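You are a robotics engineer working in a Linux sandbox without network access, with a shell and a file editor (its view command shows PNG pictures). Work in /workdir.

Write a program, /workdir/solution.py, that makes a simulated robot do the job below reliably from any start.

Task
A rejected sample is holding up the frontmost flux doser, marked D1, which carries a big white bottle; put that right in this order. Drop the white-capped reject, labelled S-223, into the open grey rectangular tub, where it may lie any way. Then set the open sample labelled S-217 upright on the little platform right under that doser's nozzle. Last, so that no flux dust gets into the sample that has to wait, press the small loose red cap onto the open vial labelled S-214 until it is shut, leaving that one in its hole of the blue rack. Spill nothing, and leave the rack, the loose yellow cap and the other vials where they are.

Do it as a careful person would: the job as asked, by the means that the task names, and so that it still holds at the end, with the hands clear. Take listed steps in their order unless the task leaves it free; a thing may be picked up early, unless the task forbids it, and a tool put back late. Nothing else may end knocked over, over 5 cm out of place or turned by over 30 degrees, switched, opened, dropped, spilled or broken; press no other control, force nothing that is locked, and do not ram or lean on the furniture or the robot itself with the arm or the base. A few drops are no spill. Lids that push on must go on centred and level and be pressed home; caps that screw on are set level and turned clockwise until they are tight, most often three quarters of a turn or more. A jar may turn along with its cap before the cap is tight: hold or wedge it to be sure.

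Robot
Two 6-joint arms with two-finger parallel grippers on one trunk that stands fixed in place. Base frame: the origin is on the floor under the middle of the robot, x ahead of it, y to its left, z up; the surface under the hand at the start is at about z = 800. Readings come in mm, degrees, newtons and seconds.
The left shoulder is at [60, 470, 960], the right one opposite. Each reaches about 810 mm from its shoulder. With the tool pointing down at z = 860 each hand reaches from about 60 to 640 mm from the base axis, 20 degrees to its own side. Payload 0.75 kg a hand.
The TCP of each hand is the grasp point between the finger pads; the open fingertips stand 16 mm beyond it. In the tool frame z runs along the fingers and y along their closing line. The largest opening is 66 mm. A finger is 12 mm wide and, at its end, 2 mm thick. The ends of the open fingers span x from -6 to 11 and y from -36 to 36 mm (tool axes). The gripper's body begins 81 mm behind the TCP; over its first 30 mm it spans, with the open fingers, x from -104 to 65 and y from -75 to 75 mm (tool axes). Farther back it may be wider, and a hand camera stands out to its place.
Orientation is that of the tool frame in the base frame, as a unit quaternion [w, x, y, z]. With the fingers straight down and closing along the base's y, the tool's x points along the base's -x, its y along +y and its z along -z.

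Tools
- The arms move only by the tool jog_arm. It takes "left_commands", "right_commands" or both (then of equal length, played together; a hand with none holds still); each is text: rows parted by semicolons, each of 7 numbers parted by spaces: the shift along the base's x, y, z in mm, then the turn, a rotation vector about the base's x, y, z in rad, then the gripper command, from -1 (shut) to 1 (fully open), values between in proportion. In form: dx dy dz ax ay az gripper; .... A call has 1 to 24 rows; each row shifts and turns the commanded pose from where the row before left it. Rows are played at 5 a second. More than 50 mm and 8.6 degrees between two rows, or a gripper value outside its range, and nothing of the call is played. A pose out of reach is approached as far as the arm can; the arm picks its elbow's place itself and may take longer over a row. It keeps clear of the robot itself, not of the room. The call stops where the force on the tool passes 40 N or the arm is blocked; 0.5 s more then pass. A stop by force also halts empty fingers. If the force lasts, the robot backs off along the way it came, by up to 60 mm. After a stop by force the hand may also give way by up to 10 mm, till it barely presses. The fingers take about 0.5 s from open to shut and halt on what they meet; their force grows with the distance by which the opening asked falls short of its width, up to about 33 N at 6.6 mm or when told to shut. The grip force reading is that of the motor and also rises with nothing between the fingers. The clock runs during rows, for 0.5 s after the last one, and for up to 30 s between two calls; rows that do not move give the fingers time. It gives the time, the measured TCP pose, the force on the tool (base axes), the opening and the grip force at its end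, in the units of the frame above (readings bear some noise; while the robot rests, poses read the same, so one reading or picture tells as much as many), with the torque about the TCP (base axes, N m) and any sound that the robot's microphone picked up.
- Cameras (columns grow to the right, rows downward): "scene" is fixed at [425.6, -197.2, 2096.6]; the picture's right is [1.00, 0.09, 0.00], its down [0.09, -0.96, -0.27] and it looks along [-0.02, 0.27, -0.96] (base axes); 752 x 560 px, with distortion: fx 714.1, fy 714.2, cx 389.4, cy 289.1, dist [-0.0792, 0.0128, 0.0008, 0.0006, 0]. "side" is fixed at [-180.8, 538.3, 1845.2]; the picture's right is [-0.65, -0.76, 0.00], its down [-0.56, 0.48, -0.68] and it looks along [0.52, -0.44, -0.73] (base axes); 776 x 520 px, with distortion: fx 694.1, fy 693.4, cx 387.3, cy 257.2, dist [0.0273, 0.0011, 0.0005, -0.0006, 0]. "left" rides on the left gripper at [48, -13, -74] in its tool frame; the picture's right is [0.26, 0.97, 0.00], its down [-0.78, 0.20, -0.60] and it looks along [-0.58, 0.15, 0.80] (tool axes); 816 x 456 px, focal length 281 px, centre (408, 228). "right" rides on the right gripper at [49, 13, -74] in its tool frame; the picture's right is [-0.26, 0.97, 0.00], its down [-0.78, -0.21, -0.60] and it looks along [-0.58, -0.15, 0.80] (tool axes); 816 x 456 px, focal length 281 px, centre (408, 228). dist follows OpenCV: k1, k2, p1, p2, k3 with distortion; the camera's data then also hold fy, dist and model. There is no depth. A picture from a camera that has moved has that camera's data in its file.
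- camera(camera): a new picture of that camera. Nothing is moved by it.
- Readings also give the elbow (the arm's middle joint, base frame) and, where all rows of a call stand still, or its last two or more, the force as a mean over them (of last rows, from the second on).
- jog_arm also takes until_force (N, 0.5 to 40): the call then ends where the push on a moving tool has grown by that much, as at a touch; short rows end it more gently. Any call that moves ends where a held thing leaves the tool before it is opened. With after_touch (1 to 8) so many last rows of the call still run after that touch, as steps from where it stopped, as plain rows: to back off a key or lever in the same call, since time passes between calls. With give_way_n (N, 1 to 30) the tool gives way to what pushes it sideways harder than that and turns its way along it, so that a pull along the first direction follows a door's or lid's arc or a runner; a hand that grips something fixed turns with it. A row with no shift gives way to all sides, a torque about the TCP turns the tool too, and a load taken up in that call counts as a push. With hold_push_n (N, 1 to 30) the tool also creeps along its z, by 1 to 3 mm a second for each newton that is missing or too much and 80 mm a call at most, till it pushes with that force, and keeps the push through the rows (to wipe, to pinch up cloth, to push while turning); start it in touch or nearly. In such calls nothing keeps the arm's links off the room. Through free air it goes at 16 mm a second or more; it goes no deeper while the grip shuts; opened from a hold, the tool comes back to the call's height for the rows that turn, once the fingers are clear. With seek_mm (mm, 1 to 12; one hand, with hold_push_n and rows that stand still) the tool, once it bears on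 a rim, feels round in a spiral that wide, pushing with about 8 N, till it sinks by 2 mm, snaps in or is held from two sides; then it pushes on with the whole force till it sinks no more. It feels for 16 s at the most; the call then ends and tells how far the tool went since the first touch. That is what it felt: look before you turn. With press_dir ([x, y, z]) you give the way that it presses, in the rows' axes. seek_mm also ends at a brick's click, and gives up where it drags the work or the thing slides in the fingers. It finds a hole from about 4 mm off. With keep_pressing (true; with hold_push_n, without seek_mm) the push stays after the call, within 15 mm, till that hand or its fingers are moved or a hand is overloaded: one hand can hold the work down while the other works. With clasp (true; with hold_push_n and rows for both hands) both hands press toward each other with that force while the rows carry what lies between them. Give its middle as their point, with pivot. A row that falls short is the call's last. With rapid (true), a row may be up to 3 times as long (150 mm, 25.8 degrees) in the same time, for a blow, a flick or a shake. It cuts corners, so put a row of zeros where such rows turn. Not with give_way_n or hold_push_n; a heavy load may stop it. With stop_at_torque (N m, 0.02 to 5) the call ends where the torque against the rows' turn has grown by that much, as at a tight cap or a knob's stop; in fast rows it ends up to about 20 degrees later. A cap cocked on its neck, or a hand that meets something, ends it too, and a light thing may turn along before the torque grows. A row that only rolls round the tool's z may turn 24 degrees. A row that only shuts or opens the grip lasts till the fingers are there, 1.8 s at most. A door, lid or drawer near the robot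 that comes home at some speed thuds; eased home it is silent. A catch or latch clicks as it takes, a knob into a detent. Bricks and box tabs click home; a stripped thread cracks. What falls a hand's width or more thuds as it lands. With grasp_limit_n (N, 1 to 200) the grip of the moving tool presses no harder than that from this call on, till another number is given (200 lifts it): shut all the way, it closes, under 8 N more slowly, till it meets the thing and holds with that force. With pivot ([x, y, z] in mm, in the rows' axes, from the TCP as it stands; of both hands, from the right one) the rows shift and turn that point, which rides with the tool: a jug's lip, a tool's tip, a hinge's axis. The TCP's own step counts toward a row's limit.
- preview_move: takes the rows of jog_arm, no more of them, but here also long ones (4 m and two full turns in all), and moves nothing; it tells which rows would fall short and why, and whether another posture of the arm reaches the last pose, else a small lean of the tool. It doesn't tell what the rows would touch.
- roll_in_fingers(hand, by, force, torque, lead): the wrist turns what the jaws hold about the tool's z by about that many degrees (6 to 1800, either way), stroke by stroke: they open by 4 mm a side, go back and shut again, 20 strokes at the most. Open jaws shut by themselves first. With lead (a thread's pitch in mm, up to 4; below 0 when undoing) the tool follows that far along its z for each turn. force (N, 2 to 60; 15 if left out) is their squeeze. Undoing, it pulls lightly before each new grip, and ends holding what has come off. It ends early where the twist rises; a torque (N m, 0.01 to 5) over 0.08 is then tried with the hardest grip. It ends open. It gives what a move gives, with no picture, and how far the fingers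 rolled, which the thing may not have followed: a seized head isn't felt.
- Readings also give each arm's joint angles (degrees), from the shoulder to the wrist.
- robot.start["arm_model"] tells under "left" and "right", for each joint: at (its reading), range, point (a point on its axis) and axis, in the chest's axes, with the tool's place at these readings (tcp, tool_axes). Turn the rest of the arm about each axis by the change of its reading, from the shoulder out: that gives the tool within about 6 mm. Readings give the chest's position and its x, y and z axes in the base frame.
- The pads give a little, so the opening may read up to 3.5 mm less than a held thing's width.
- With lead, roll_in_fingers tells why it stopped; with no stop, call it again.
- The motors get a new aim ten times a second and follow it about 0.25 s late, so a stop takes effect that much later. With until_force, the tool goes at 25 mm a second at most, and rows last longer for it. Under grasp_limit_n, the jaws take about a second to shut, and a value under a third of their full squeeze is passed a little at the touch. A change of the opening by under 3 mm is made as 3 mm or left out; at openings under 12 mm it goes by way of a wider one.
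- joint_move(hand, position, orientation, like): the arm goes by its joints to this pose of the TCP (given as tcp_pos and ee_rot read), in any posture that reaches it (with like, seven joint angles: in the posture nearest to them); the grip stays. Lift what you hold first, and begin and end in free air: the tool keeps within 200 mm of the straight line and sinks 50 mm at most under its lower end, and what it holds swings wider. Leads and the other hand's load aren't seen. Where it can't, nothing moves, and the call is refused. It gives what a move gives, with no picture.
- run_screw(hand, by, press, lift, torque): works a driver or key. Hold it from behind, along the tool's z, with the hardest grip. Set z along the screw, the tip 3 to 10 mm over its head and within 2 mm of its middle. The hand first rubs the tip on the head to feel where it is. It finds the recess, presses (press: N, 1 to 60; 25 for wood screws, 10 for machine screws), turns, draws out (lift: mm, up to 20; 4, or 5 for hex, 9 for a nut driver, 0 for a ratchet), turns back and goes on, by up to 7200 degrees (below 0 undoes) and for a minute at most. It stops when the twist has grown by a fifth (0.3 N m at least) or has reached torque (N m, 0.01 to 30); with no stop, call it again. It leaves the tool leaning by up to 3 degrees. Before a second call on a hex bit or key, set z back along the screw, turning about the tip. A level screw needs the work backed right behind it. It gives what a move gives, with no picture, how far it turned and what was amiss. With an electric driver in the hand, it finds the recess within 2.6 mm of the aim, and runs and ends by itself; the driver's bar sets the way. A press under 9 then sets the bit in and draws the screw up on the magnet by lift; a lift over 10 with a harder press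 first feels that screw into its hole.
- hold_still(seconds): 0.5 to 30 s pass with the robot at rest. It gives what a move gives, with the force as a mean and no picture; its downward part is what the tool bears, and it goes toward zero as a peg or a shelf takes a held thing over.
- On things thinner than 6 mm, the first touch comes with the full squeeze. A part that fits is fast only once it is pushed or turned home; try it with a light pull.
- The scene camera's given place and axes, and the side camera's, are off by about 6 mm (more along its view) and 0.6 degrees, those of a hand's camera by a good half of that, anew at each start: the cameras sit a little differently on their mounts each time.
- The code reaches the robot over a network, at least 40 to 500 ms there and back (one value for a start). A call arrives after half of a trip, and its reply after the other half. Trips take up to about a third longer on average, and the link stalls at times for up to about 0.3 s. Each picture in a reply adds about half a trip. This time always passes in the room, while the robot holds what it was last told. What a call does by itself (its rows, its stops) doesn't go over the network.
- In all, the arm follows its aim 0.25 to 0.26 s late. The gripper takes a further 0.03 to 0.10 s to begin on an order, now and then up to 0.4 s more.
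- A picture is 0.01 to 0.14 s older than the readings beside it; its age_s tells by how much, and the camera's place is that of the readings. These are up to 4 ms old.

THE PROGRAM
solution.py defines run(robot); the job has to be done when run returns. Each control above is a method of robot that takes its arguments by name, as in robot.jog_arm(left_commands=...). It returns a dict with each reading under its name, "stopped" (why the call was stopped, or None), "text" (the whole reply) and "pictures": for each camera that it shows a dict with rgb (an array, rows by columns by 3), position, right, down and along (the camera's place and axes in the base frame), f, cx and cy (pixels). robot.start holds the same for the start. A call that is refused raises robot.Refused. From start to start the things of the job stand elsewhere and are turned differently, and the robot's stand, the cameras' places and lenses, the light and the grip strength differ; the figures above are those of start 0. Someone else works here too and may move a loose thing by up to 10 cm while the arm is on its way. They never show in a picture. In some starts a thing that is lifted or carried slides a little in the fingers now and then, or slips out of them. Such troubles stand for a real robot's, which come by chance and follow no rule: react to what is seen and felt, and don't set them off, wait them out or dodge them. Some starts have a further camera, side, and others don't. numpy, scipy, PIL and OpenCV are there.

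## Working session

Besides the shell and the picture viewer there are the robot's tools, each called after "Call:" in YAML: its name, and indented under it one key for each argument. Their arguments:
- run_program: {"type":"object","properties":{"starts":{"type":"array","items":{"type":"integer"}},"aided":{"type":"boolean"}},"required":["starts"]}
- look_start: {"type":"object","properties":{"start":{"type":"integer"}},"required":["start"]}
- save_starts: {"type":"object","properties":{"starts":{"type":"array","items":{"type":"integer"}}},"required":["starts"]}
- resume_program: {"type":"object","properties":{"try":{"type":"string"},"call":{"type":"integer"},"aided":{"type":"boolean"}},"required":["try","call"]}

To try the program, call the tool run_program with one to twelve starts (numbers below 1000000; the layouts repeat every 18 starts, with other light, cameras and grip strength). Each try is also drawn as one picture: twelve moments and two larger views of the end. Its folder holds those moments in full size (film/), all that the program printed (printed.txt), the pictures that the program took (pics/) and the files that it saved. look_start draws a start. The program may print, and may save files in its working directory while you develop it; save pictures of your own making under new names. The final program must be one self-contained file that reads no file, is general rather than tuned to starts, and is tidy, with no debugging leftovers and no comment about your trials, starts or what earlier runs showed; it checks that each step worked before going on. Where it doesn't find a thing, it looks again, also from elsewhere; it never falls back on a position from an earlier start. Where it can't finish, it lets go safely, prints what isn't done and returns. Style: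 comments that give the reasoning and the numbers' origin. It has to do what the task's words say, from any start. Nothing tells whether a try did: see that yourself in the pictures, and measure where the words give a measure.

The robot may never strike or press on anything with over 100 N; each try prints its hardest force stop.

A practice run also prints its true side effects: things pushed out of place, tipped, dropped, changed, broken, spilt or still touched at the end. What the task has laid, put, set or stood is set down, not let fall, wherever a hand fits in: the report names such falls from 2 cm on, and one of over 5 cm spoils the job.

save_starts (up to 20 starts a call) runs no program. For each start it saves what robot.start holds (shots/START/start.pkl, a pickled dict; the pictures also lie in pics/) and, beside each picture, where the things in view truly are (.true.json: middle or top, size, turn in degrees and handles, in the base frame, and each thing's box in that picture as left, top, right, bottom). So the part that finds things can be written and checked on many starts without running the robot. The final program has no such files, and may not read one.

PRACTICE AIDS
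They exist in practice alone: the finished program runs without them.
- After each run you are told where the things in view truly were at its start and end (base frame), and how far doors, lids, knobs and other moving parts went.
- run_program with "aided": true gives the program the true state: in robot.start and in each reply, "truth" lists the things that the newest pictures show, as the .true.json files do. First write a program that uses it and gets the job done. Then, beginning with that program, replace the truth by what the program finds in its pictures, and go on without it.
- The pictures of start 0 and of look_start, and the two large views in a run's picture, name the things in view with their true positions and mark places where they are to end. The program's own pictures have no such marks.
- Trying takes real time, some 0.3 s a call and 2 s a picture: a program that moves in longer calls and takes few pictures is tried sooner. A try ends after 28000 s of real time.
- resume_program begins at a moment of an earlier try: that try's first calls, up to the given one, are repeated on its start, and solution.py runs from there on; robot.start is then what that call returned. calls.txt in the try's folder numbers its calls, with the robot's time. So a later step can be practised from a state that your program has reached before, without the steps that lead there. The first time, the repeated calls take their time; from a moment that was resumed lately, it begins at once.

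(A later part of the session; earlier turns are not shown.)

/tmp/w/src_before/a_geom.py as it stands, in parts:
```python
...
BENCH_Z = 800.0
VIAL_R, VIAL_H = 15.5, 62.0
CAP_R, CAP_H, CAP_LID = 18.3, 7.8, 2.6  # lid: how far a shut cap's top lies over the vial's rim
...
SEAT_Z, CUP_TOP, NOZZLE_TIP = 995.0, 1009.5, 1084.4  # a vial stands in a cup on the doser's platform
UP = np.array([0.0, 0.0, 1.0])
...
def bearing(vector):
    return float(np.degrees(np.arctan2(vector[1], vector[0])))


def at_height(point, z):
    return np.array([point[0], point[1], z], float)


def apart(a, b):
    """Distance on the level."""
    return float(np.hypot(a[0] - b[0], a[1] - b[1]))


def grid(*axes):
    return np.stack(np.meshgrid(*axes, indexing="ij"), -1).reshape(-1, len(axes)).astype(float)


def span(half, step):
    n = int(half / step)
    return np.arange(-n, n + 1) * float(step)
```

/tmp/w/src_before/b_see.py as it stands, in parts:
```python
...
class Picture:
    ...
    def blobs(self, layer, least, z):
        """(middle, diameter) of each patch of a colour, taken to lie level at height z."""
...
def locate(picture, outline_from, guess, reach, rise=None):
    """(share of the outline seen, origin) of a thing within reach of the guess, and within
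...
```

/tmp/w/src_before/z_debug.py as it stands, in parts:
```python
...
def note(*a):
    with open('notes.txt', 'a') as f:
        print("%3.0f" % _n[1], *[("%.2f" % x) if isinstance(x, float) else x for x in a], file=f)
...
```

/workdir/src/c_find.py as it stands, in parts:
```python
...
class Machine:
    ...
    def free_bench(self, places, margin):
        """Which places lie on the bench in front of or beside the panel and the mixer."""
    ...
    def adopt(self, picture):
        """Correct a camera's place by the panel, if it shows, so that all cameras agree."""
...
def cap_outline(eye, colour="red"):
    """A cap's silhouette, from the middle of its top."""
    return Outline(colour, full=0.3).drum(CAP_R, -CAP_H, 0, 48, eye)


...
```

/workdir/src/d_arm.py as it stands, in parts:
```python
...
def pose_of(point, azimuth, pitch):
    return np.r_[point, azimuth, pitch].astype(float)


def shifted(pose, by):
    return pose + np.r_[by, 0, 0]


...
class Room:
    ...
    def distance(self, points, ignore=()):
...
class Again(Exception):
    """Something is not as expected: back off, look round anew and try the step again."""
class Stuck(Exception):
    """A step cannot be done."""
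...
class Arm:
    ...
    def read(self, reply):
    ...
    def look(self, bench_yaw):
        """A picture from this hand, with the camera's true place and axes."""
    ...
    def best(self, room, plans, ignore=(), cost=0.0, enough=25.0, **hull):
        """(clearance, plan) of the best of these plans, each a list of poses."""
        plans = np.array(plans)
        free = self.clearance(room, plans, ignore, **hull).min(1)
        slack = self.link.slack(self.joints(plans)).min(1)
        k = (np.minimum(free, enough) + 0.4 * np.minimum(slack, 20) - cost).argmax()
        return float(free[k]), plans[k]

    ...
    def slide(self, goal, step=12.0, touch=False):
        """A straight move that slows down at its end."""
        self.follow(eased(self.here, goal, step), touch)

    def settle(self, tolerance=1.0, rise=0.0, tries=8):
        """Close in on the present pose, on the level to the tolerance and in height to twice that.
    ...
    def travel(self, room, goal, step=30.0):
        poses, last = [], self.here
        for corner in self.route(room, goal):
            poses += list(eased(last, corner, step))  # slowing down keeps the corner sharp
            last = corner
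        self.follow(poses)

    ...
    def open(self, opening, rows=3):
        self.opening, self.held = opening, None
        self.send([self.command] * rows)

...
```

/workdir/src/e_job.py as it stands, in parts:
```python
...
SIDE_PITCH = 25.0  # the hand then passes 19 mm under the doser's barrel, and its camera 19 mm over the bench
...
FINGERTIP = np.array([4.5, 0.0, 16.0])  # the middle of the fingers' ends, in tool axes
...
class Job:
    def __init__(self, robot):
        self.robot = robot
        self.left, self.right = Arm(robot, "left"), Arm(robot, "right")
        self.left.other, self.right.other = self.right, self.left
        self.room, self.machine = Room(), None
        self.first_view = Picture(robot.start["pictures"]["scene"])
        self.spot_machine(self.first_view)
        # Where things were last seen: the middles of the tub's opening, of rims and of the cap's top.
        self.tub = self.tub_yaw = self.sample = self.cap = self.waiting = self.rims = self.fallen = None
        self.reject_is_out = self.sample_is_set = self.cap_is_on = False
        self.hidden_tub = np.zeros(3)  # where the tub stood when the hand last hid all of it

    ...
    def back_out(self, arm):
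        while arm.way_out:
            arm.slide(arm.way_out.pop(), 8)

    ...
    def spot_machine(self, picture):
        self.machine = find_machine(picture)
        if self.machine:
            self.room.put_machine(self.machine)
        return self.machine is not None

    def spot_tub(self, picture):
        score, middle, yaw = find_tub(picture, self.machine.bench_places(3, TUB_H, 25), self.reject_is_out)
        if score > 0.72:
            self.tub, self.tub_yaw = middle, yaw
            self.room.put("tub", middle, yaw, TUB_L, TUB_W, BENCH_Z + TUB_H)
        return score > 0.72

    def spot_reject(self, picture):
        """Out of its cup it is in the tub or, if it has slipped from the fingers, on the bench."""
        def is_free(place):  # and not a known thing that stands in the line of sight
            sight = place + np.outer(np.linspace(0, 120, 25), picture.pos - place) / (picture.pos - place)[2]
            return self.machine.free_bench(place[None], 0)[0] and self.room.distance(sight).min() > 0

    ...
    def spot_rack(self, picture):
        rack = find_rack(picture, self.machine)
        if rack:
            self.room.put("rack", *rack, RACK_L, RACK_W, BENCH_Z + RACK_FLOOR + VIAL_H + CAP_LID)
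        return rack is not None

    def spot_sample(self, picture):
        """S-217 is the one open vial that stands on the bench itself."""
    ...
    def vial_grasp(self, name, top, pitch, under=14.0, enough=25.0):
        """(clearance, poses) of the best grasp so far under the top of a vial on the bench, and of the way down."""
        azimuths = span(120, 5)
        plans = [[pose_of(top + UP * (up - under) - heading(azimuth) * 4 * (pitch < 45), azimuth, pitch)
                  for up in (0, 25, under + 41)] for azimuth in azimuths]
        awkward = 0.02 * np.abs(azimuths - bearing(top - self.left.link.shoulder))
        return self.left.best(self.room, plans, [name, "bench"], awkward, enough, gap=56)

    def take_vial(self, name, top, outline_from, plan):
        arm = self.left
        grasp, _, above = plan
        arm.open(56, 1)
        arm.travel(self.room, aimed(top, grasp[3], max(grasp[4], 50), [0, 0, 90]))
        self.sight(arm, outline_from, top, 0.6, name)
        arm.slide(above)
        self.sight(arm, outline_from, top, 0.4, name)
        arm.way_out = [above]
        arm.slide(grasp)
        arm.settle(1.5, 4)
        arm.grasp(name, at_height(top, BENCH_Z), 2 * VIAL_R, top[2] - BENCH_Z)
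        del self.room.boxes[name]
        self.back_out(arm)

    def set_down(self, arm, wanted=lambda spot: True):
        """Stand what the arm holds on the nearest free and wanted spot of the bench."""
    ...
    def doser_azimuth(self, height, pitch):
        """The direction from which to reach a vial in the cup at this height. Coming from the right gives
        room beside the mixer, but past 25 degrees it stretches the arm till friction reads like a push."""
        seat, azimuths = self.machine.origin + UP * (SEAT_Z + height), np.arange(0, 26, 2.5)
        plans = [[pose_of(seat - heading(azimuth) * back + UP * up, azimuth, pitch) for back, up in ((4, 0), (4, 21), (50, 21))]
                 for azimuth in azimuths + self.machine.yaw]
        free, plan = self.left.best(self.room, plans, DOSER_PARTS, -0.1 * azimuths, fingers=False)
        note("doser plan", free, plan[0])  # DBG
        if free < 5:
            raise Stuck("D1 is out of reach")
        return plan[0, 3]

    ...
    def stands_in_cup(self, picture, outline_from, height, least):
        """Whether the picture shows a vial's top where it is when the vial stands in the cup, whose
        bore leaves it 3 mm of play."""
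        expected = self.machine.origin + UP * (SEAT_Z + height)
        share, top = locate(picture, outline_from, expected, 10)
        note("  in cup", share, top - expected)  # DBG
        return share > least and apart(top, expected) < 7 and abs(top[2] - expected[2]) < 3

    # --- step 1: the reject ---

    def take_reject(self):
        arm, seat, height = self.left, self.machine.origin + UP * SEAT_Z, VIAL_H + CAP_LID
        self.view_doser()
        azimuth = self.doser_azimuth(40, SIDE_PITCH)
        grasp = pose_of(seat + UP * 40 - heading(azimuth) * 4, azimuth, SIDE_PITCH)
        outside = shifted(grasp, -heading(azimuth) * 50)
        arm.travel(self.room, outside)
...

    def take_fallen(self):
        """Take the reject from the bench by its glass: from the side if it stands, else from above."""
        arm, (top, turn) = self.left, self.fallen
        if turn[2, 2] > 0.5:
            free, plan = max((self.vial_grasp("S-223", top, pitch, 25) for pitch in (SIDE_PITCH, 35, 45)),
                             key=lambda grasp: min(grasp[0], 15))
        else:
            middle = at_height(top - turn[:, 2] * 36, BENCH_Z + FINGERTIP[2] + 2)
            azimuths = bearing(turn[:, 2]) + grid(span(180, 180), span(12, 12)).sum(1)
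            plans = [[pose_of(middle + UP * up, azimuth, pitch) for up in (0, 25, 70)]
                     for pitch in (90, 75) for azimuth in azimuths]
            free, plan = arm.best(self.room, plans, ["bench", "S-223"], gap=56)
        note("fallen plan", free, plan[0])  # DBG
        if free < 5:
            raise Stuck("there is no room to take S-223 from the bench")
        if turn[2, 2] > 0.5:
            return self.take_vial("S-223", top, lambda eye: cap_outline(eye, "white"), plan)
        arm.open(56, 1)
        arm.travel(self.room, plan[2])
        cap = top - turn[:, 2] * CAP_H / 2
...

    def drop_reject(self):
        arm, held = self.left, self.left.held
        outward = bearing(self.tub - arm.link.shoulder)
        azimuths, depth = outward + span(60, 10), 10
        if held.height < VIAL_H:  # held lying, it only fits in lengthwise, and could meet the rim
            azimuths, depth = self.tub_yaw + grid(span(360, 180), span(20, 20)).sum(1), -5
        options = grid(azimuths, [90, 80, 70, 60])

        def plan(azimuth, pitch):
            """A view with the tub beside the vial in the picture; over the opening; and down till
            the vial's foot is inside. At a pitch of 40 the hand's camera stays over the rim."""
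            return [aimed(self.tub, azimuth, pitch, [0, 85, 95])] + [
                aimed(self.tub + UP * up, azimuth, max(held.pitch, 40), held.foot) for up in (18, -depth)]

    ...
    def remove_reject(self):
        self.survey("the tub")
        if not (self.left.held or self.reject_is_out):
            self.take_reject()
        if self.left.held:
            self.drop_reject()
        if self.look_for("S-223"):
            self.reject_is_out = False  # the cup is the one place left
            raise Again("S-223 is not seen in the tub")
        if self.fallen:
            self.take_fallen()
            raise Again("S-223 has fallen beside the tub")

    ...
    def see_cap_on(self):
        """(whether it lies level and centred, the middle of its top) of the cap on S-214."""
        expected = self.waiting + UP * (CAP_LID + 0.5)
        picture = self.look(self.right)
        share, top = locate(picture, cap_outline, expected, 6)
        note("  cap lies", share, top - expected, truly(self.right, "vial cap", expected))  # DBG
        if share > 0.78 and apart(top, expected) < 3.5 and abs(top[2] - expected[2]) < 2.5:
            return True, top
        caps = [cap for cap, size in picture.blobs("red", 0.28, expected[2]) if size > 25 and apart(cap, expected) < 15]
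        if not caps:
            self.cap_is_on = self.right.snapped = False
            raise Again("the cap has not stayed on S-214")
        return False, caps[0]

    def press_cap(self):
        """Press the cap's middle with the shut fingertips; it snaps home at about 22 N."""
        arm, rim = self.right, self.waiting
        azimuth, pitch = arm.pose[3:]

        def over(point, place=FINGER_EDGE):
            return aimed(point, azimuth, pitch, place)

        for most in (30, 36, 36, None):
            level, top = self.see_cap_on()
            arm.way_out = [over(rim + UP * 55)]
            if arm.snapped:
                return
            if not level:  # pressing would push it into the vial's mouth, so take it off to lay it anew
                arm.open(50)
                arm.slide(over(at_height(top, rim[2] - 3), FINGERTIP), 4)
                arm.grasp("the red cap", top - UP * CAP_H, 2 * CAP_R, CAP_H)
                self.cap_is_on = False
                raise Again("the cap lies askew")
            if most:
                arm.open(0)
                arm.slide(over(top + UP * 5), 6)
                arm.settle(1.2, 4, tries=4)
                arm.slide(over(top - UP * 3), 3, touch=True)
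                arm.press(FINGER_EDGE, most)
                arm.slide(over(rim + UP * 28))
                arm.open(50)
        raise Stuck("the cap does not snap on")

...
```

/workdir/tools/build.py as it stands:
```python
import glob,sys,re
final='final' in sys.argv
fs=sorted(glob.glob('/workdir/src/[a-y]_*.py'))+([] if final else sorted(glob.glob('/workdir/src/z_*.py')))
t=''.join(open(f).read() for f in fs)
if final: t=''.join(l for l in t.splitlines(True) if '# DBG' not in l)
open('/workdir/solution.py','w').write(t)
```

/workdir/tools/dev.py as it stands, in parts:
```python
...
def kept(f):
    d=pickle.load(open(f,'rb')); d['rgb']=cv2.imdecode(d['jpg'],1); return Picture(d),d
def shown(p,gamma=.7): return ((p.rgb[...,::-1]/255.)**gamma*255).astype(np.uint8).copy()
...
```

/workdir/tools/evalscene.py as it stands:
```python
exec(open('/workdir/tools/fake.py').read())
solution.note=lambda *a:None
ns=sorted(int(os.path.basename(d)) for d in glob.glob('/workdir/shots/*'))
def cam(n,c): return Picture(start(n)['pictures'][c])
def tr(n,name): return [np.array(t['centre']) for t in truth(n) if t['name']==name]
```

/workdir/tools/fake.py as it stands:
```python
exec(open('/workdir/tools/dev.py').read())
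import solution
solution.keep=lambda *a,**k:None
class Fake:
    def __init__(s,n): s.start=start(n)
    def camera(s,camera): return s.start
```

View /workdir/view/a.png

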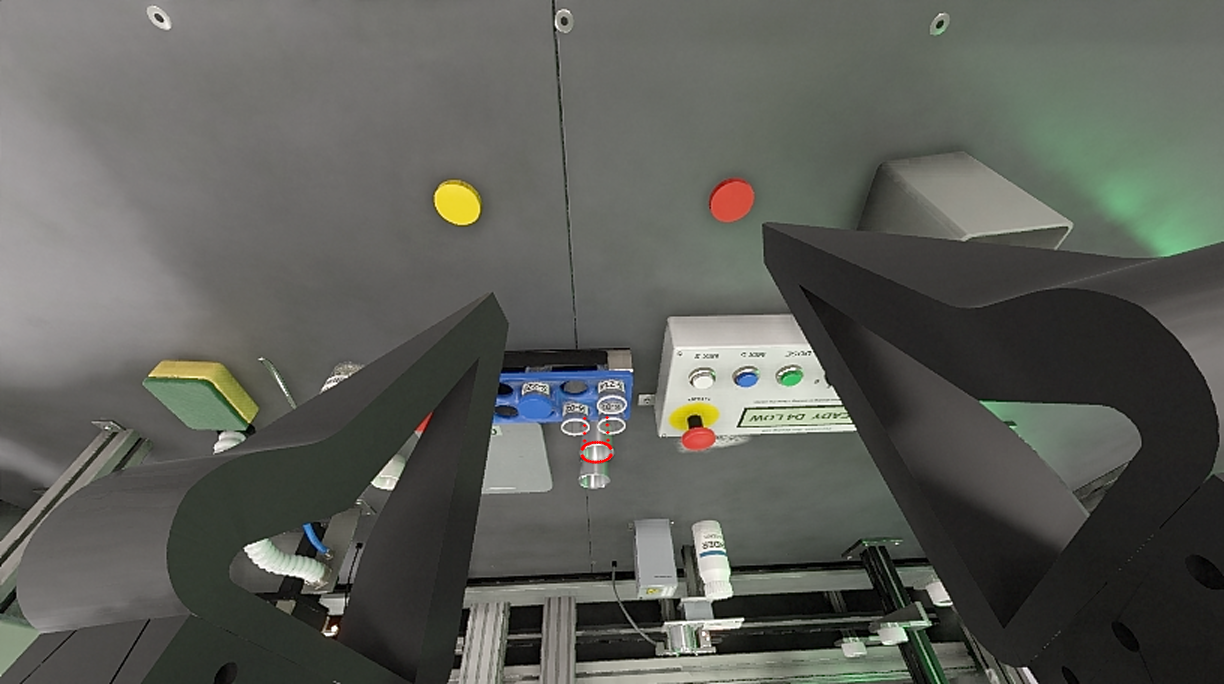

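```bash
cd /workdir && cat > /tmp/w/ed.py <<'EOF'
def sub(f,a,b,n=1):
    t=open(f).read(); assert t.count(a)>=1,(f,a); assert n==0 or t.count(a)==n,(f,a,t.count(a)); open(f,'w').write(t.replace(a,b))
def cut(f,a,b,new):
    t=open(f).read(); i=t.index(a); j=t.index(b,i); open(f,'w').write(t[:i]+new+t[j:])
a,b,c,d,e=['/workdir/src/'+n for n in ('a_geom.py','b_see.py','c_find.py','d_arm.py','e_job.py')]
EOF
python3 - <<'EOF'
exec(open('/tmp/w/ed.py').read())
cut(e,'''        def is_free(place):''','''        self.fallen = None
        self.room''','''        def is_free(place):  # under the left arm's ways, with no known thing in the line of sight
            sight = place + np.outer(np.linspace(0, 120, 25), picture.pos - place) / (picture.pos - place)[2]
            return (apart(place, self.left.link.shoulder) < 750 and self.machine.free_bench(place[None], 0)[0]
                    and self.room.distance(sight).min() > 0)

''')
cut(e,'''        """Whether the picture shows a vial's top where''','''    # --- step 1''','''        """Whether the picture shows a vial's top where it is when the vial stands in the cup. The bore
        leaves it 3 mm of play; its distance shows only in its size, which blur changes by several mm."""
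        expected = self.machine.origin + UP * (SEAT_Z + height)
        share, top = locate(picture, outline_from, expected, 10)
        note("  in cup", share, top - expected)  # DBG
        sight = (top - picture.pos) / np.linalg.norm(top - picture.pos)
        return share > least and np.linalg.norm(np.cross(top - expected, sight)) < 5 and apart(top, expected) < 14

''')
sub(e,'''["bench", "S-223"], gap=56)''','''["bench", "S-223"], gap=48)''')
sub(e,'''        if free < 5:
            raise Stuck("there is no room to take S-223''','''        if free < 3:
            raise Stuck("there is no room to take S-223''')
sub(e,'''        arm.open(56, 1)
        arm.travel(self.room, plan[2])''','''        arm.open(48, 1)
        arm.travel(self.room, plan[2])''')
sub(e,'''        caps = [cap for cap, size in picture.blobs("red", 0.28, expected[2]) if size > 25 and apart(cap, expected) < 15]''',
'''        # Caught on the rim at one side it leans by about 9 degrees, with its middle 2 mm higher.
        caps = [cap for cap, size in picture.blobs("red", 0.28, expected[2] + 2)
                if size > 25 and apart(cap, expected) < 15]''')
sub(e,'''                arm.slide(over(at_height(top, rim[2] - 3), FINGERTIP), 4)
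''','''                arm.slide(over(top + UP * 4, FINGERTIP), 6)
                arm.settle(1.2, 4, tries=3)
                arm.slide(over(top - UP * 7, FINGERTIP), 3)
''')
EOF
python3 tools/build.py; python3 -c "import solution"
```

```text
(no output)
```

Call:
run_program:
  starts: [10813,16211,14412,16206,10802]
  aided: true

```text
start 10813: the program ran to its end; ended at 69 s after 28 calls; force stops 0; side effects: none; picture: runs/033_start10813/film.png
truly, at the start (base frame, mm): rejected sample vial middle [706.0, 220.0, 1026.0], turned -90.0 degrees; reject tub middle [356.0, -14.0, 856.0], turned -173.0 degrees; sample vial middle [419.0, 105.0, 831.0], turned -120.0 degrees; first doser stand top [706.0, 220.0, 995.0], turned -90.0 degrees; sample vial middle [557.0, -272.0, 835.0], turned -90.0 degrees; front mixer cup middle [481.0, 333.0, 1206.0], turned to 0.0 degrees (shut 0.0, open 360.0); front clamp shoe middle [471.0, 353.0, 1273.0], slid to -0.0 (shut 0.0, open 4.0); front mixer clamp middle [471.0, 334.0, 1268.0], turned to 0.0 degrees (shut 0.0, open 155.0); vial cap middle [350.0, -400.0, 804.0], turned -90.0 degrees; jar lid middle [571.0, -490.0, 859.0], turned -90.0 degrees; vial cap middle [557.0, -356.0, 865.0], turned -90.0 degrees; jar lid middle [571.0, -575.0, 859.0], turned -90.0 degrees; iron ore jar middle [571.0, -490.0, 831.0], turned -90.0 degrees; dosed sample vial middle [557.0, -356.0, 835.0], turned -90.0 degrees; limestone jar middle [571.0, -575.0, 831.0], turned -90.0 degrees
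truly, at the end (base frame, mm): rejected sample vial middle [267.0, -16.0, 816.0], turned -179.0 degrees; reject tub middle [356.0, -14.0, 856.0], turned -173.0 degrees; sample vial middle [419.0, 105.0, 831.0], turned -120.0 degrees; first doser stand top [706.0, 220.0, 995.0], turned -90.0 degrees; sample vial middle [557.0, -272.0, 835.0], turned -90.0 degrees; front clamp shoe middle [471.0, 353.0, 1273.0], slid to -0.0 (shut 0.0, open 4.0); front mixer cup middle [481.0, 333.0, 1206.0], turned to 0.0 degrees (shut 0.0, open 360.0); front mixer clamp middle [471.0, 334.0, 1268.0], turned to 0.0 degrees (shut 0.0, open 155.0); vial cap middle [350.0, -400.0, 804.0], turned -90.0 degrees; jar lid middle [571.0, -490.0, 859.0], turned -90.0 degrees
truly, parts that move: front mixer cup turns from 0 (shut) to 360 (open) degrees: 0 at the start, 0 to 0 on the way, 0 at the end; front clamp shoe slides from 0 (shut) to 4 (open) mm: -0 at the start, -0 to -0 on the way, -0 at the end; front mixer clamp turns from 0 (shut) to 155 (open) degrees: 0 at the start, 0 to 0 on the way, 0 at the end; reset switch turns from 0 (shut) to 60 (open) degrees: 60 at the start, 60 to 60 on the way, 60 at the end; main switch turns from 0 (shut) to 90 (open) degrees: 90 at the start, 90 to 90 on the way, 90 at the end; extraction switch turns from 0 (shut) to 60 (open) degrees: 60 at the start, 60 to 60 on the way, 60 at the end; doser dial turns from 0 (shut) to 135 (open) degrees: 0 at the start, 0 to 0 on the way, 0 at the end; grams dial turns from 0 (shut) to 100 (open) degrees: 0 at the start, 0 to 0 on the way, 0 at the end
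Stopped: there is no room to take S-223 from the bench. Not done: drop S-223 into the tub; set S-217 under D1's nozzle; shut S-214 with the red cap.

start 16211: the program ran to its end; ended at 53 s after 26 calls; force stops 0; side effects: none; picture: runs/033_start16211/film.png
truly, at the start (base frame, mm): rejected sample vial middle [706.0, 370.0, 1026.0], turned -90.0 degrees; reject tub middle [447.0, 64.0, 856.0], turned 91.0 degrees; sample vial middle [374.0, 229.0, 831.0], turned 14.0 degrees; first doser stand top [706.0, 370.0, 995.0], turned -90.0 degrees; sample vial middle [435.0, -122.0, 835.0], turned -90.0 degrees; front clamp shoe middle [471.0, 503.0, 1273.0], slid to -0.0 (shut 0.0, open 4.0); front mixer clamp middle [471.0, 484.0, 1268.0], turned to 0.0 degrees (shut 0.0, open 155.0); front mixer cup middle [481.0, 483.0, 1206.0], turned to 0.0 degrees (shut 0.0, open 360.0); jar lid middle [449.0, -425.0, 859.0], turned -90.0 degrees; jar lid middle [449.0, -340.0, 859.0], turned -90.0 degrees; limestone jar middle [449.0, -425.0, 831.0], turned -90.0 degrees; iron ore jar middle [449.0, -340.0, 831.0], turned -90.0 degrees; sponge middle [464.0, -600.0, 816.0]; sample spoon middle [484.0, -515.0, 807.0], turned 0.0 degrees; vial cap middle [435.0, -206.0, 865.0], turned -90.0 degrees; vial cap middle [350.0, -250.0, 804.0], turned -90.0 degrees
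truly, at the end (base frame, mm): rejected sample vial middle [455.0, 165.0, 816.0], turned -160.0 degrees; reject tub middle [447.0, 64.0, 856.0], turned 91.0 degrees; sample vial middle [374.0, 229.0, 831.0], turned 14.0 degrees; first doser stand top [706.0, 370.0, 995.0], turned -90.0 degrees; sample vial middle [435.0, -122.0, 835.0], turned -90.0 degrees; front mixer cup middle [481.0, 483.0, 1206.0], turned to 0.0 degrees (shut 0.0, open 360.0); front mixer clamp middle [471.0, 484.0, 1268.0], turned to 0.0 degrees (shut 0.0, open 155.0); front clamp shoe middle [471.0, 503.0, 1273.0], slid to -0.0 (shut 0.0, open 4.0); jar lid middle [449.0, -425.0, 859.0], turned -90.0 degrees; limestone jar middle [449.0, -425.0, 831.0], turned -90.0 degrees; jar lid middle [449.0, -340.0, 859.0], turned -90.0 degrees; sponge middle [464.0, -600.0, 816.0]; iron ore jar middle [449.0, -340.0, 831.0], turned -90.0 degrees; reset switch middle [521.0, 328.0, 860.0], turned to 60.0 degrees (shut 0.0, open 60.0); sample spoon middle [484.0, -515.0, 807.0], turned 0.0 degrees
truly, parts that move: front clamp shoe slides from 0 (shut) to 4 (open) mm: -0 at the start, -0 to -0 on the way, -0 at the end; front mixer clamp turns from 0 (shut) to 155 (open) degrees: 0 at the start, 0 to 0 on the way, 0 at the end; front mixer cup turns from 0 (shut) to 360 (open) degrees: 0 at the start, 0 to 0 on the way, 0 at the end; reset switch turns from 0 (shut) to 60 (open) degrees: 60 at the start, 60 to 60 on the way, 60 at the end; main switch turns from 0 (shut) to 90 (open) degrees: 90 at the start, 90 to 90 on the way, 90 at the end; extraction switch turns from 0 (shut) to 60 (open) degrees: 60 at the start, 60 to 60 on the way, 60 at the end; doser dial turns from 0 (shut) to 135 (open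) degrees: 0 at the start, 0 to 0 on the way, 0 at the end; grams dial turns from 0 (shut) to 100 (open) degrees: 0 at the start, 0 to 0 on the way, 0 at the end
Stopped: there is no room to take S-223 from the bench. Not done: drop S-223 into the tub; set S-217 under D1's nozzle; shut S-214 with the red cap.

start 14412: the program ran to its end; ended at 200 s after 75 calls; force stops 0; side effects: none; picture: runs/033_start14412/film.png
truly, at the start (base frame, mm): rejected sample vial middle [706.0, 320.0, 1026.0], turned -90.0 degrees; reject tub middle [235.0, 190.0, 856.0], turned -91.0 degrees; sample vial middle [350.0, 179.0, 831.0], turned -144.0 degrees; first doser stand top [706.0, 320.0, 995.0], turned -90.0 degrees; sample vial middle [419.0, -172.0, 835.0], turned -90.0 degrees; jar lid middle [433.0, -475.0, 859.0], turned -90.0 degrees; front mixer clamp middle [471.0, 434.0, 1268.0], turned to 0.0 degrees (shut 0.0, open 155.0); jar lid middle [433.0, -390.0, 859.0], turned -90.0 degrees; front mixer cup middle [481.0, 433.0, 1206.0], turned to 0.0 degrees (shut 0.0, open 360.0); limestone jar middle [433.0, -475.0, 831.0], turned -90.0 degrees; iron ore jar middle [433.0, -390.0, 831.0], turned -90.0 degrees; vial cap middle [419.0, -256.0, 865.0], turned -90.0 degrees; vial cap middle [350.0, -300.0, 804.0], turned -90.0 degrees; dosed sample vial middle [419.0, -256.0, 835.0], turned -90.0 degrees; sample spoon middle [468.0, -565.0, 807.0], turned 0.0 degrees; sponge middle [448.0, -650.0, 816.0]
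truly, at the end (base frame, mm): rejected sample vial middle [426.0, 192.0, 816.0], turned -88.0 degrees; reject tub middle [235.0, 190.0, 856.0], turned -91.0 degrees; sample vial middle [350.0, 179.0, 831.0], turned -144.0 degrees; first doser stand top [706.0, 320.0, 995.0], turned -90.0 degrees; sample vial middle [419.0, -172.0, 835.0], turned -90.0 degrees; front mixer cup middle [481.0, 433.0, 1206.0], turned to 0.0 degrees (shut 0.0, open 360.0); front mixer clamp middle [471.0, 434.0, 1268.0], turned to 0.0 degrees (shut 0.0, open 155.0); jar lid middle [433.0, -475.0, 859.0], turned -90.0 degrees; jar lid middle [433.0, -390.0, 859.0], turned -90.0 degrees; limestone jar middle [433.0, -475.0, 831.0], turned -90.0 degrees; iron ore jar middle [433.0, -390.0, 831.0], turned -90.0 degrees; sponge middle [448.0, -650.0, 816.0]; vial cap middle [350.0, -300.0, 804.0], turned -90.0 degrees; vial cap middle [419.0, -256.0, 865.0], turned -90.0 degrees; sample spoon middle [468.0, -565.0, 807.0], turned 0.0 degrees
truly, parts that move: front mixer clamp turns from 0 (shut) to 155 (open) degrees: 0 at the start, 0 to 0 on the way, 0 at the end; front mixer cup turns from 0 (shut) to 360 (open) degrees: 0 at the start, 0 to 0 on the way, 0 at the end; reset switch turns from 0 (shut) to 60 (open) degrees: 60 at the start, 60 to 60 on the way, 60 at the end; main switch turns from 0 (shut) to 90 (open) degrees: 90 at the start, 90 to 90 on the way, 90 at the end; extraction switch turns from 0 (shut) to 60 (open) degrees: 60 at the start, 60 to 60 on the way, 60 at the end; doser dial turns from 0 (shut) to 135 (open) degrees: 0 at the start, 0 to 0 on the way, 0 at the end; grams dial turns from 0 (shut) to 100 (open) degrees: 0 at the start, 0 to 0 on the way, 0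 at the end; dose button slides from 0 (shut) to 4 (open) mm: -0 at the start, -0 to -0 on the way, -0 at the end
Stopped: S-223 is not seen where it lay. Not done: drop S-223 into the tub; set S-217 under D1's nozzle; shut S-214 with the red cap.

start 16206: the program ran to its end; ended at 266 s after 111 calls; force stops 0; side effects: none; picture: runs/033_start16206/film.png
truly, at the start (base frame, mm): rejected sample vial middle [706.0, 320.0, 1026.0], turned -90.0 degrees; reject tub middle [413.0, 68.0, 856.0], turned 31.0 degrees; sample vial middle [323.0, 181.0, 831.0], turned 127.0 degrees; first doser stand top [706.0, 320.0, 995.0], turned -90.0 degrees; sample vial middle [430.0, -172.0, 835.0], turned -90.0 degrees; front mixer clamp middle [471.0, 434.0, 1268.0], turned to 0.0 degrees (shut 0.0, open 155.0); front mixer cup middle [481.0, 433.0, 1206.0], turned to 0.0 degrees (shut 0.0, open 360.0); jar lid middle [444.0, -475.0, 859.0], turned -90.0 degrees; jar lid middle [444.0, -390.0, 859.0], turned -90.0 degrees; limestone jar middle [444.0, -475.0, 831.0], turned -90.0 degrees; iron ore jar middle [444.0, -390.0, 831.0], turned -90.0 degrees; vial cap middle [430.0, -256.0, 865.0], turned -90.0 degrees; vial cap middle [350.0, -300.0, 804.0], turned -90.0 degrees; dosed sample vial middle [430.0, -256.0, 835.0], turned -90.0 degrees; sample spoon middle [479.0, -565.0, 807.0], turned 0.0 degrees; sponge middle [459.0, -650.0, 816.0]
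truly, at the end (base frame, mm): rejected sample vial middle [418.0, 72.0, 835.0], turned 109.0 degrees; reject tub middle [413.0, 68.0, 856.0], turned 31.0 degrees; sample vial middle [705.0, 321.0, 1026.0], turned 133.0 degrees; first doser stand top [706.0, 320.0, 995.0], turned -90.0 degrees; sample vial middle [431.0, -171.0, 835.0], turned -90.0 degrees; front mixer cup middle [481.0, 433.0, 1206.0], turned to 0.0 degrees (shut 0.0, open 360.0); front mixer clamp middle [471.0, 434.0, 1268.0], turned to 0.0 degrees (shut 0.0, open 155.0); jar lid middle [444.0, -475.0, 859.0], turned -90.0 degrees; jar lid middle [444.0, -390.0, 859.0], turned -90.0 degrees; limestone jar middle [444.0, -475.0, 831.0], turned -90.0 degrees; iron ore jar middle [444.0, -390.0, 831.0], turned -90.0 degrees; vial cap middle [350.0, -300.0, 804.0], turned -90.0 degrees; sponge middle [459.0, -650.0, 816.0]; vial cap middle [430.0, -256.0, 865.0], turned -90.0 degrees; sample spoon middle [479.0, -565.0, 807.0], turned 0.0 degrees
truly, parts that move: front mixer clamp turns from 0 (shut) to 155 (open) degrees: 0 at the start, 0 to 0 on the way, 0 at the end; front mixer cup turns from 0 (shut) to 360 (open) degrees: 0 at the start, 0 to 0 on the way, 0 at the end; reset switch turns from 0 (shut) to 60 (open) degrees: 60 at the start, 60 to 60 on the way, 60 at the end; main switch turns from 0 (shut) to 90 (open) degrees: 90 at the start, 90 to 90 on the way, 90 at the end; extraction switch turns from 0 (shut) to 60 (open) degrees: 60 at the start, 60 to 60 on the way, 60 at the end; doser dial turns from 0 (shut) to 135 (open) degrees: 0 at the start, 0 to 0 on the way, 0 at the end; grams dial turns from 0 (shut) to 100 (open) degrees: 0 at the start, 0 to 0 on the way, 0 at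 the end; dose button slides from 0 (shut) to 4 (open) mm: -0 at the start, -0 to -0 on the way, -0 at the end
Done.

start 10802: the program ran to its end; ended at 48 s after 25 calls; force stops 0; side effects: none; picture: runs/033_start10802/film.png
truly, at the start (base frame, mm): rejected sample vial middle [756.0, 470.0, 1026.0], turned -90.0 degrees; reject tub middle [424.0, 351.0, 856.0], turned 29.0 degrees; sample vial middle [428.0, 266.0, 831.0], turned -106.0 degrees; first doser stand top [756.0, 470.0, 995.0], turned -90.0 degrees; sample vial middle [470.0, -22.0, 835.0], turned -90.0 degrees; front mixer clamp middle [521.0, 584.0, 1268.0], turned to 0.0 degrees (shut 0.0, open 155.0); front mixer cup middle [531.0, 583.0, 1206.0], turned to 0.0 degrees (shut 0.0, open 360.0); jar lid middle [484.0, -325.0, 859.0], turned -90.0 degrees; front clamp shoe middle [521.0, 603.0, 1273.0], slid to -0.0 (shut 0.0, open 4.0); sponge middle [499.0, -500.0, 816.0]; limestone jar middle [484.0, -325.0, 831.0], turned -90.0 degrees; jar lid middle [484.0, -240.0, 859.0], turned -90.0 degrees; sample spoon middle [519.0, -415.0, 807.0], turned 0.0 degrees; iron ore jar middle [484.0, -240.0, 831.0], turned -90.0 degrees
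truly, at the end (base frame, mm): rejected sample vial middle [494.0, 300.0, 816.0], turned -68.0 degrees; reject tub middle [424.0, 351.0, 856.0], turned 29.0 degrees; sample vial middle [428.0, 266.0, 831.0], turned -106.0 degrees; first doser stand top [756.0, 470.0, 995.0], turned -90.0 degrees; sample vial middle [470.0, -22.0, 835.0], turned -90.0 degrees; front mixer cup middle [531.0, 583.0, 1206.0], turned to 0.0 degrees (shut 0.0, open 360.0); front mixer clamp middle [521.0, 584.0, 1268.0], turned to 0.0 degrees (shut 0.0, open 155.0); front clamp shoe middle [521.0, 603.0, 1273.0], slid to -0.0 (shut 0.0, open 4.0); jar lid middle [484.0, -325.0, 859.0], turned -90.0 degrees; sponge middle [499.0, -500.0, 816.0]
truly, parts that move: front mixer clamp turns from 0 (shut) to 155 (open) degrees: 0 at the start, 0 to 0 on the way, 0 at the end; front mixer cup turns from 0 (shut) to 360 (open) degrees: 0 at the start, 0 to 0 on the way, 0 at the end; front clamp shoe slides from 0 (shut) to 4 (open) mm: -0 at the start, -0 to -0 on the way, -0 at the end; main switch turns from 0 (shut) to 90 (open) degrees: 90 at the start, 90 to 90 on the way, 90 at the end; reset switch turns from 0 (shut) to 60 (open) degrees: 60 at the start, 60 to 60 on the way, 60 at the end; extraction switch turns from 0 (shut) to 60 (open) degrees: 60 at the start, 60 to 60 on the way, 60 at the end; doser dial turns from 0 (shut) to 135 (open) degrees: 0 at the start, 0 to 0 on the way, 0 at the end; grams dial turns from 0 (shut) to 100 (open) degrees: 0 at the start, 0 to 0 on the way, 0 at the end
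Stopped: there is no room to take S-223 from the bench. Not done: drop S-223 into the tub; set S-217 under D1's nozzle; shut S-214 with the red cap.
```

```bash
cd /tmp/w && for s in 10813 16211 14412 10802 16206; do grep "fallen" /workdir/runs/033_start$s/notes.txt | grep -v picture | head -3 | cut -c1-150; done; cat > t13.py <<'EOF'
exec(open('/workdir/tools/evalscene.py').read())
ims=[]
for s in (14412,16206):
    f=sorted(glob.glob('/workdir/runs/033_start%d/k*take_fallen*'%s))[0]
    p,d=kept(f); print([(m,round(z)) for m,z in p.blobs('white',.6,818.3) if apart(m,d['tcp'])<100], np.median(p.rgb))
    ims.append(np.hstack([shown(p),cv2.cvtColor((np.clip(p.layers['white'],0,1.2)*200).astype(np.uint8),8)]))
cv2.imwrite('/workdir/view/a.png',cv2.resize(np.vstack(ims),None,fx=.7,fy=.7))
EOF
python3 t13.py
```

```text
 65 fallen (array([279.9, -49.4, 818.3]), array([-0. , -1. ,  0.1]))
 65 fallen plan -12.25 [279.9 -13.5 818.  -90.   90. ]
 50 fallen (array([442.5, 163.3, 818.3]), array([-0.3,  0.9,  0.1]))
 50 fallen plan -21.80 [454.8 129.5 818.  -82.   75. ]
 63 fallen None
 63 fallen (array([443.3, 215.3, 818.3]), array([1. , 0.2, 0.1]))
 63 fallen plan 26.00 [407.9 209.1 818.   -2.   90. ]
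 44 fallen (array([458.5, 292.4, 818.3]), array([-0.9, -0.3,  0.1]))
 44 fallen plan -11.04 [492.2 304.7 818.    8.   90. ]
 54 fallen (array([404.2, 228. , 818.3]), array([0.2, 1. , 0.1]))
 54 fallen plan 20.51 [398.  192.6 818.  -88.   75. ]
 70   fallen shifts [array([-0.1, -5. ,  0. ])]
[(array([448.2, 212. , 818.3]), 28), (array([432.9, 212.2, 818.3]), 25)] 58.0
[(array([313.1, 185.5, 818.3]), 6), (array([403.4, 219.2, 818.3]), 29)] 60.0
```

View /workdir/view/a.png

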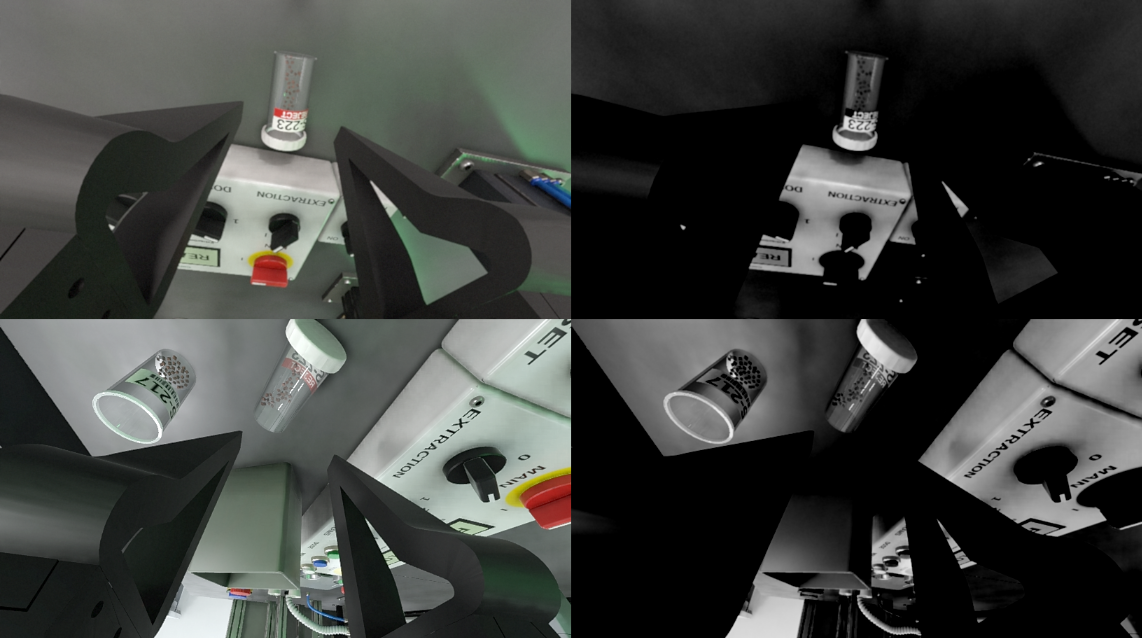

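```bash
cd /tmp/w && cat > t14.py <<'EOF'
exec(open('/workdir/tools/evalscene.py').read())
for s in (10813,16211,10802):
    F=sorted(glob.glob('/workdir/runs/033_start%d/k*fixed*'%s))
    j=Job(Fake(0)); j.first_view=v=kept(F[0])[0]; j.spot_machine(v); j.spot_tub(v); j.spot_rack(v); j.spot_sample(v); j.reject_is_out=True
    for f in F[::-1]:
        if j.spot_reject(j.machine.adopt(kept(f)[0])): break
    top,turn=j.fallen; arm=j.left
    for offs,pitches in (((12,12),(90,75)),((12,12),(45,60,75,90,105,120)),((30,15),(45,60,75,90,105,120))):
        options=grid(bearing(turn[:,2])+grid(span(180,180),span(*offs)).sum(1),pitches,[24,36,48])
        plans=[[pose_of(at_height(top-turn[:,2]*along,818+up),az,pitch) for up in (0,25,70)] for az,pitch,along in options]
        free,plan=arm.best(j.room,plans,['bench','S-223'],gap=48); print(s,round(free,1),plan[0],round(bearing(turn[:,2])))
EOF
python3 t14.py
```

```text
10813 -9.2 [ 279.9   -1.5  818.  -102.    90. ] -90
10813 -0.4 [279.9  -1.5 818.  -90.   45. ] -90
10813 4.4 [279.9  -1.5 818.  -60.   60. ] -90
16211 -17.7 [450.7 141.  818.  -82.   75. ] 110
16211 -17.3 [450.7 141.  818.  -82.   60. ] 110
16211 -17.1 [450.7 141.  818.  -85.   60. ] 110
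10802 -2.6 [ 503.6  308.8  818.  -352.    90. ] -160
10802 0.1 [ 492.4  304.7  818.  -352.   105. ] -160
10802 0.1 [ 492.4  304.7  818.  -355.   105. ] -160
```

```bash
cd /workdir && python3 - <<'EOF'
exec(open('/tmp/w/ed.py').read())
cut(e,'    def take_fallen','    def drop_reject','''    def take_standing_reject(self, top):
        free, plan = max((self.vial_grasp("S-223", top, pitch, 25) for pitch in (SIDE_PITCH, 35, 45)),
                         key=lambda grasp: min(grasp[0], 15))
        note("fallen plan", free, plan[0])  # DBG
        if free < 3:
            raise Stuck("there is no room to take S-223 from the bench")
        self.take_vial("S-223", top, lambda eye: cap_outline(eye, "white"), plan)

    def take_lying_reject(self, top, axis):
        """Take it across its glass, with the fingertips 2 mm over the bench. It turns into line as they shut."""
        arm = self.left
        options = grid(bearing(axis) + grid(span(180, 180), span(15, 15)).sum(1), [90, 75, 60, 105], [36, 26, 46])
        plans = [[pose_of(at_height(top - axis * along, BENCH_Z + FINGERTIP[2] + up), azimuth, pitch)
                  for up in (2, 25, 70)] for azimuth, pitch, along in options]
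        free, plan = arm.best(self.room, plans, ["bench", "S-223"], np.abs(options[:, 1] - 90) * 0.2, gap=48)
        note("fallen plan", free, plan[0])  # DBG
        if free < 3:
            raise Stuck("there is no room to take S-223 from the bench")
        arm.open(48, 1)
        arm.travel(self.room, plan[2])
        cap = top - axis * CAP_H / 2
        shifts = [patch - cap for patch, size in self.look(arm).blobs("white", 0.6, cap[2])
                  if 18 < size < 45 and apart(patch, cap) < 40]
        note("  fallen shifts", shifts)  # DBG
        if not shifts:
            raise Again("S-223 is not seen where it lay")
        grasp, hover, view = shifted(plan, max(shifts, key=axis.dot))  # the label is white too, but lower down
        arm.way_out = [view]
        arm.slide(hover)
        arm.slide(grasp, 6, touch=True)
        arm.grasp("S-223", at_height(grasp, BENCH_Z), 2 * VIAL_R, 2 * CAP_R)
        del self.room.boxes["S-223"]
        self.back_out(arm)

''')
sub(e,'''            self.take_fallen()
''','''            top, turn = self.fallen
            if turn[2, 2] > 0.5:
                self.take_standing_reject(top)
            else:
                self.take_lying_reject(top, turn[:, 2])
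''')
EOF
cat >> src/z_probe.py <<'EOF'
_run2 = run
def run(robot):
    n = int(os.getcwd().rsplit('start', 1)[1].split('_')[0].split('/')[0])
    if (n // 1800) % 100 == 10:
        old = Job.drop_reject; once = []
        def new(j):
            if not once:
                once.append(1); j.set_down(j.left); raise Again('PROBE stood')
            return old(j)
        Job.drop_reject = new
    _run2(robot)
EOF
python3 tools/build.py; python3 -c "import solution"
```

```text
(no output)
```

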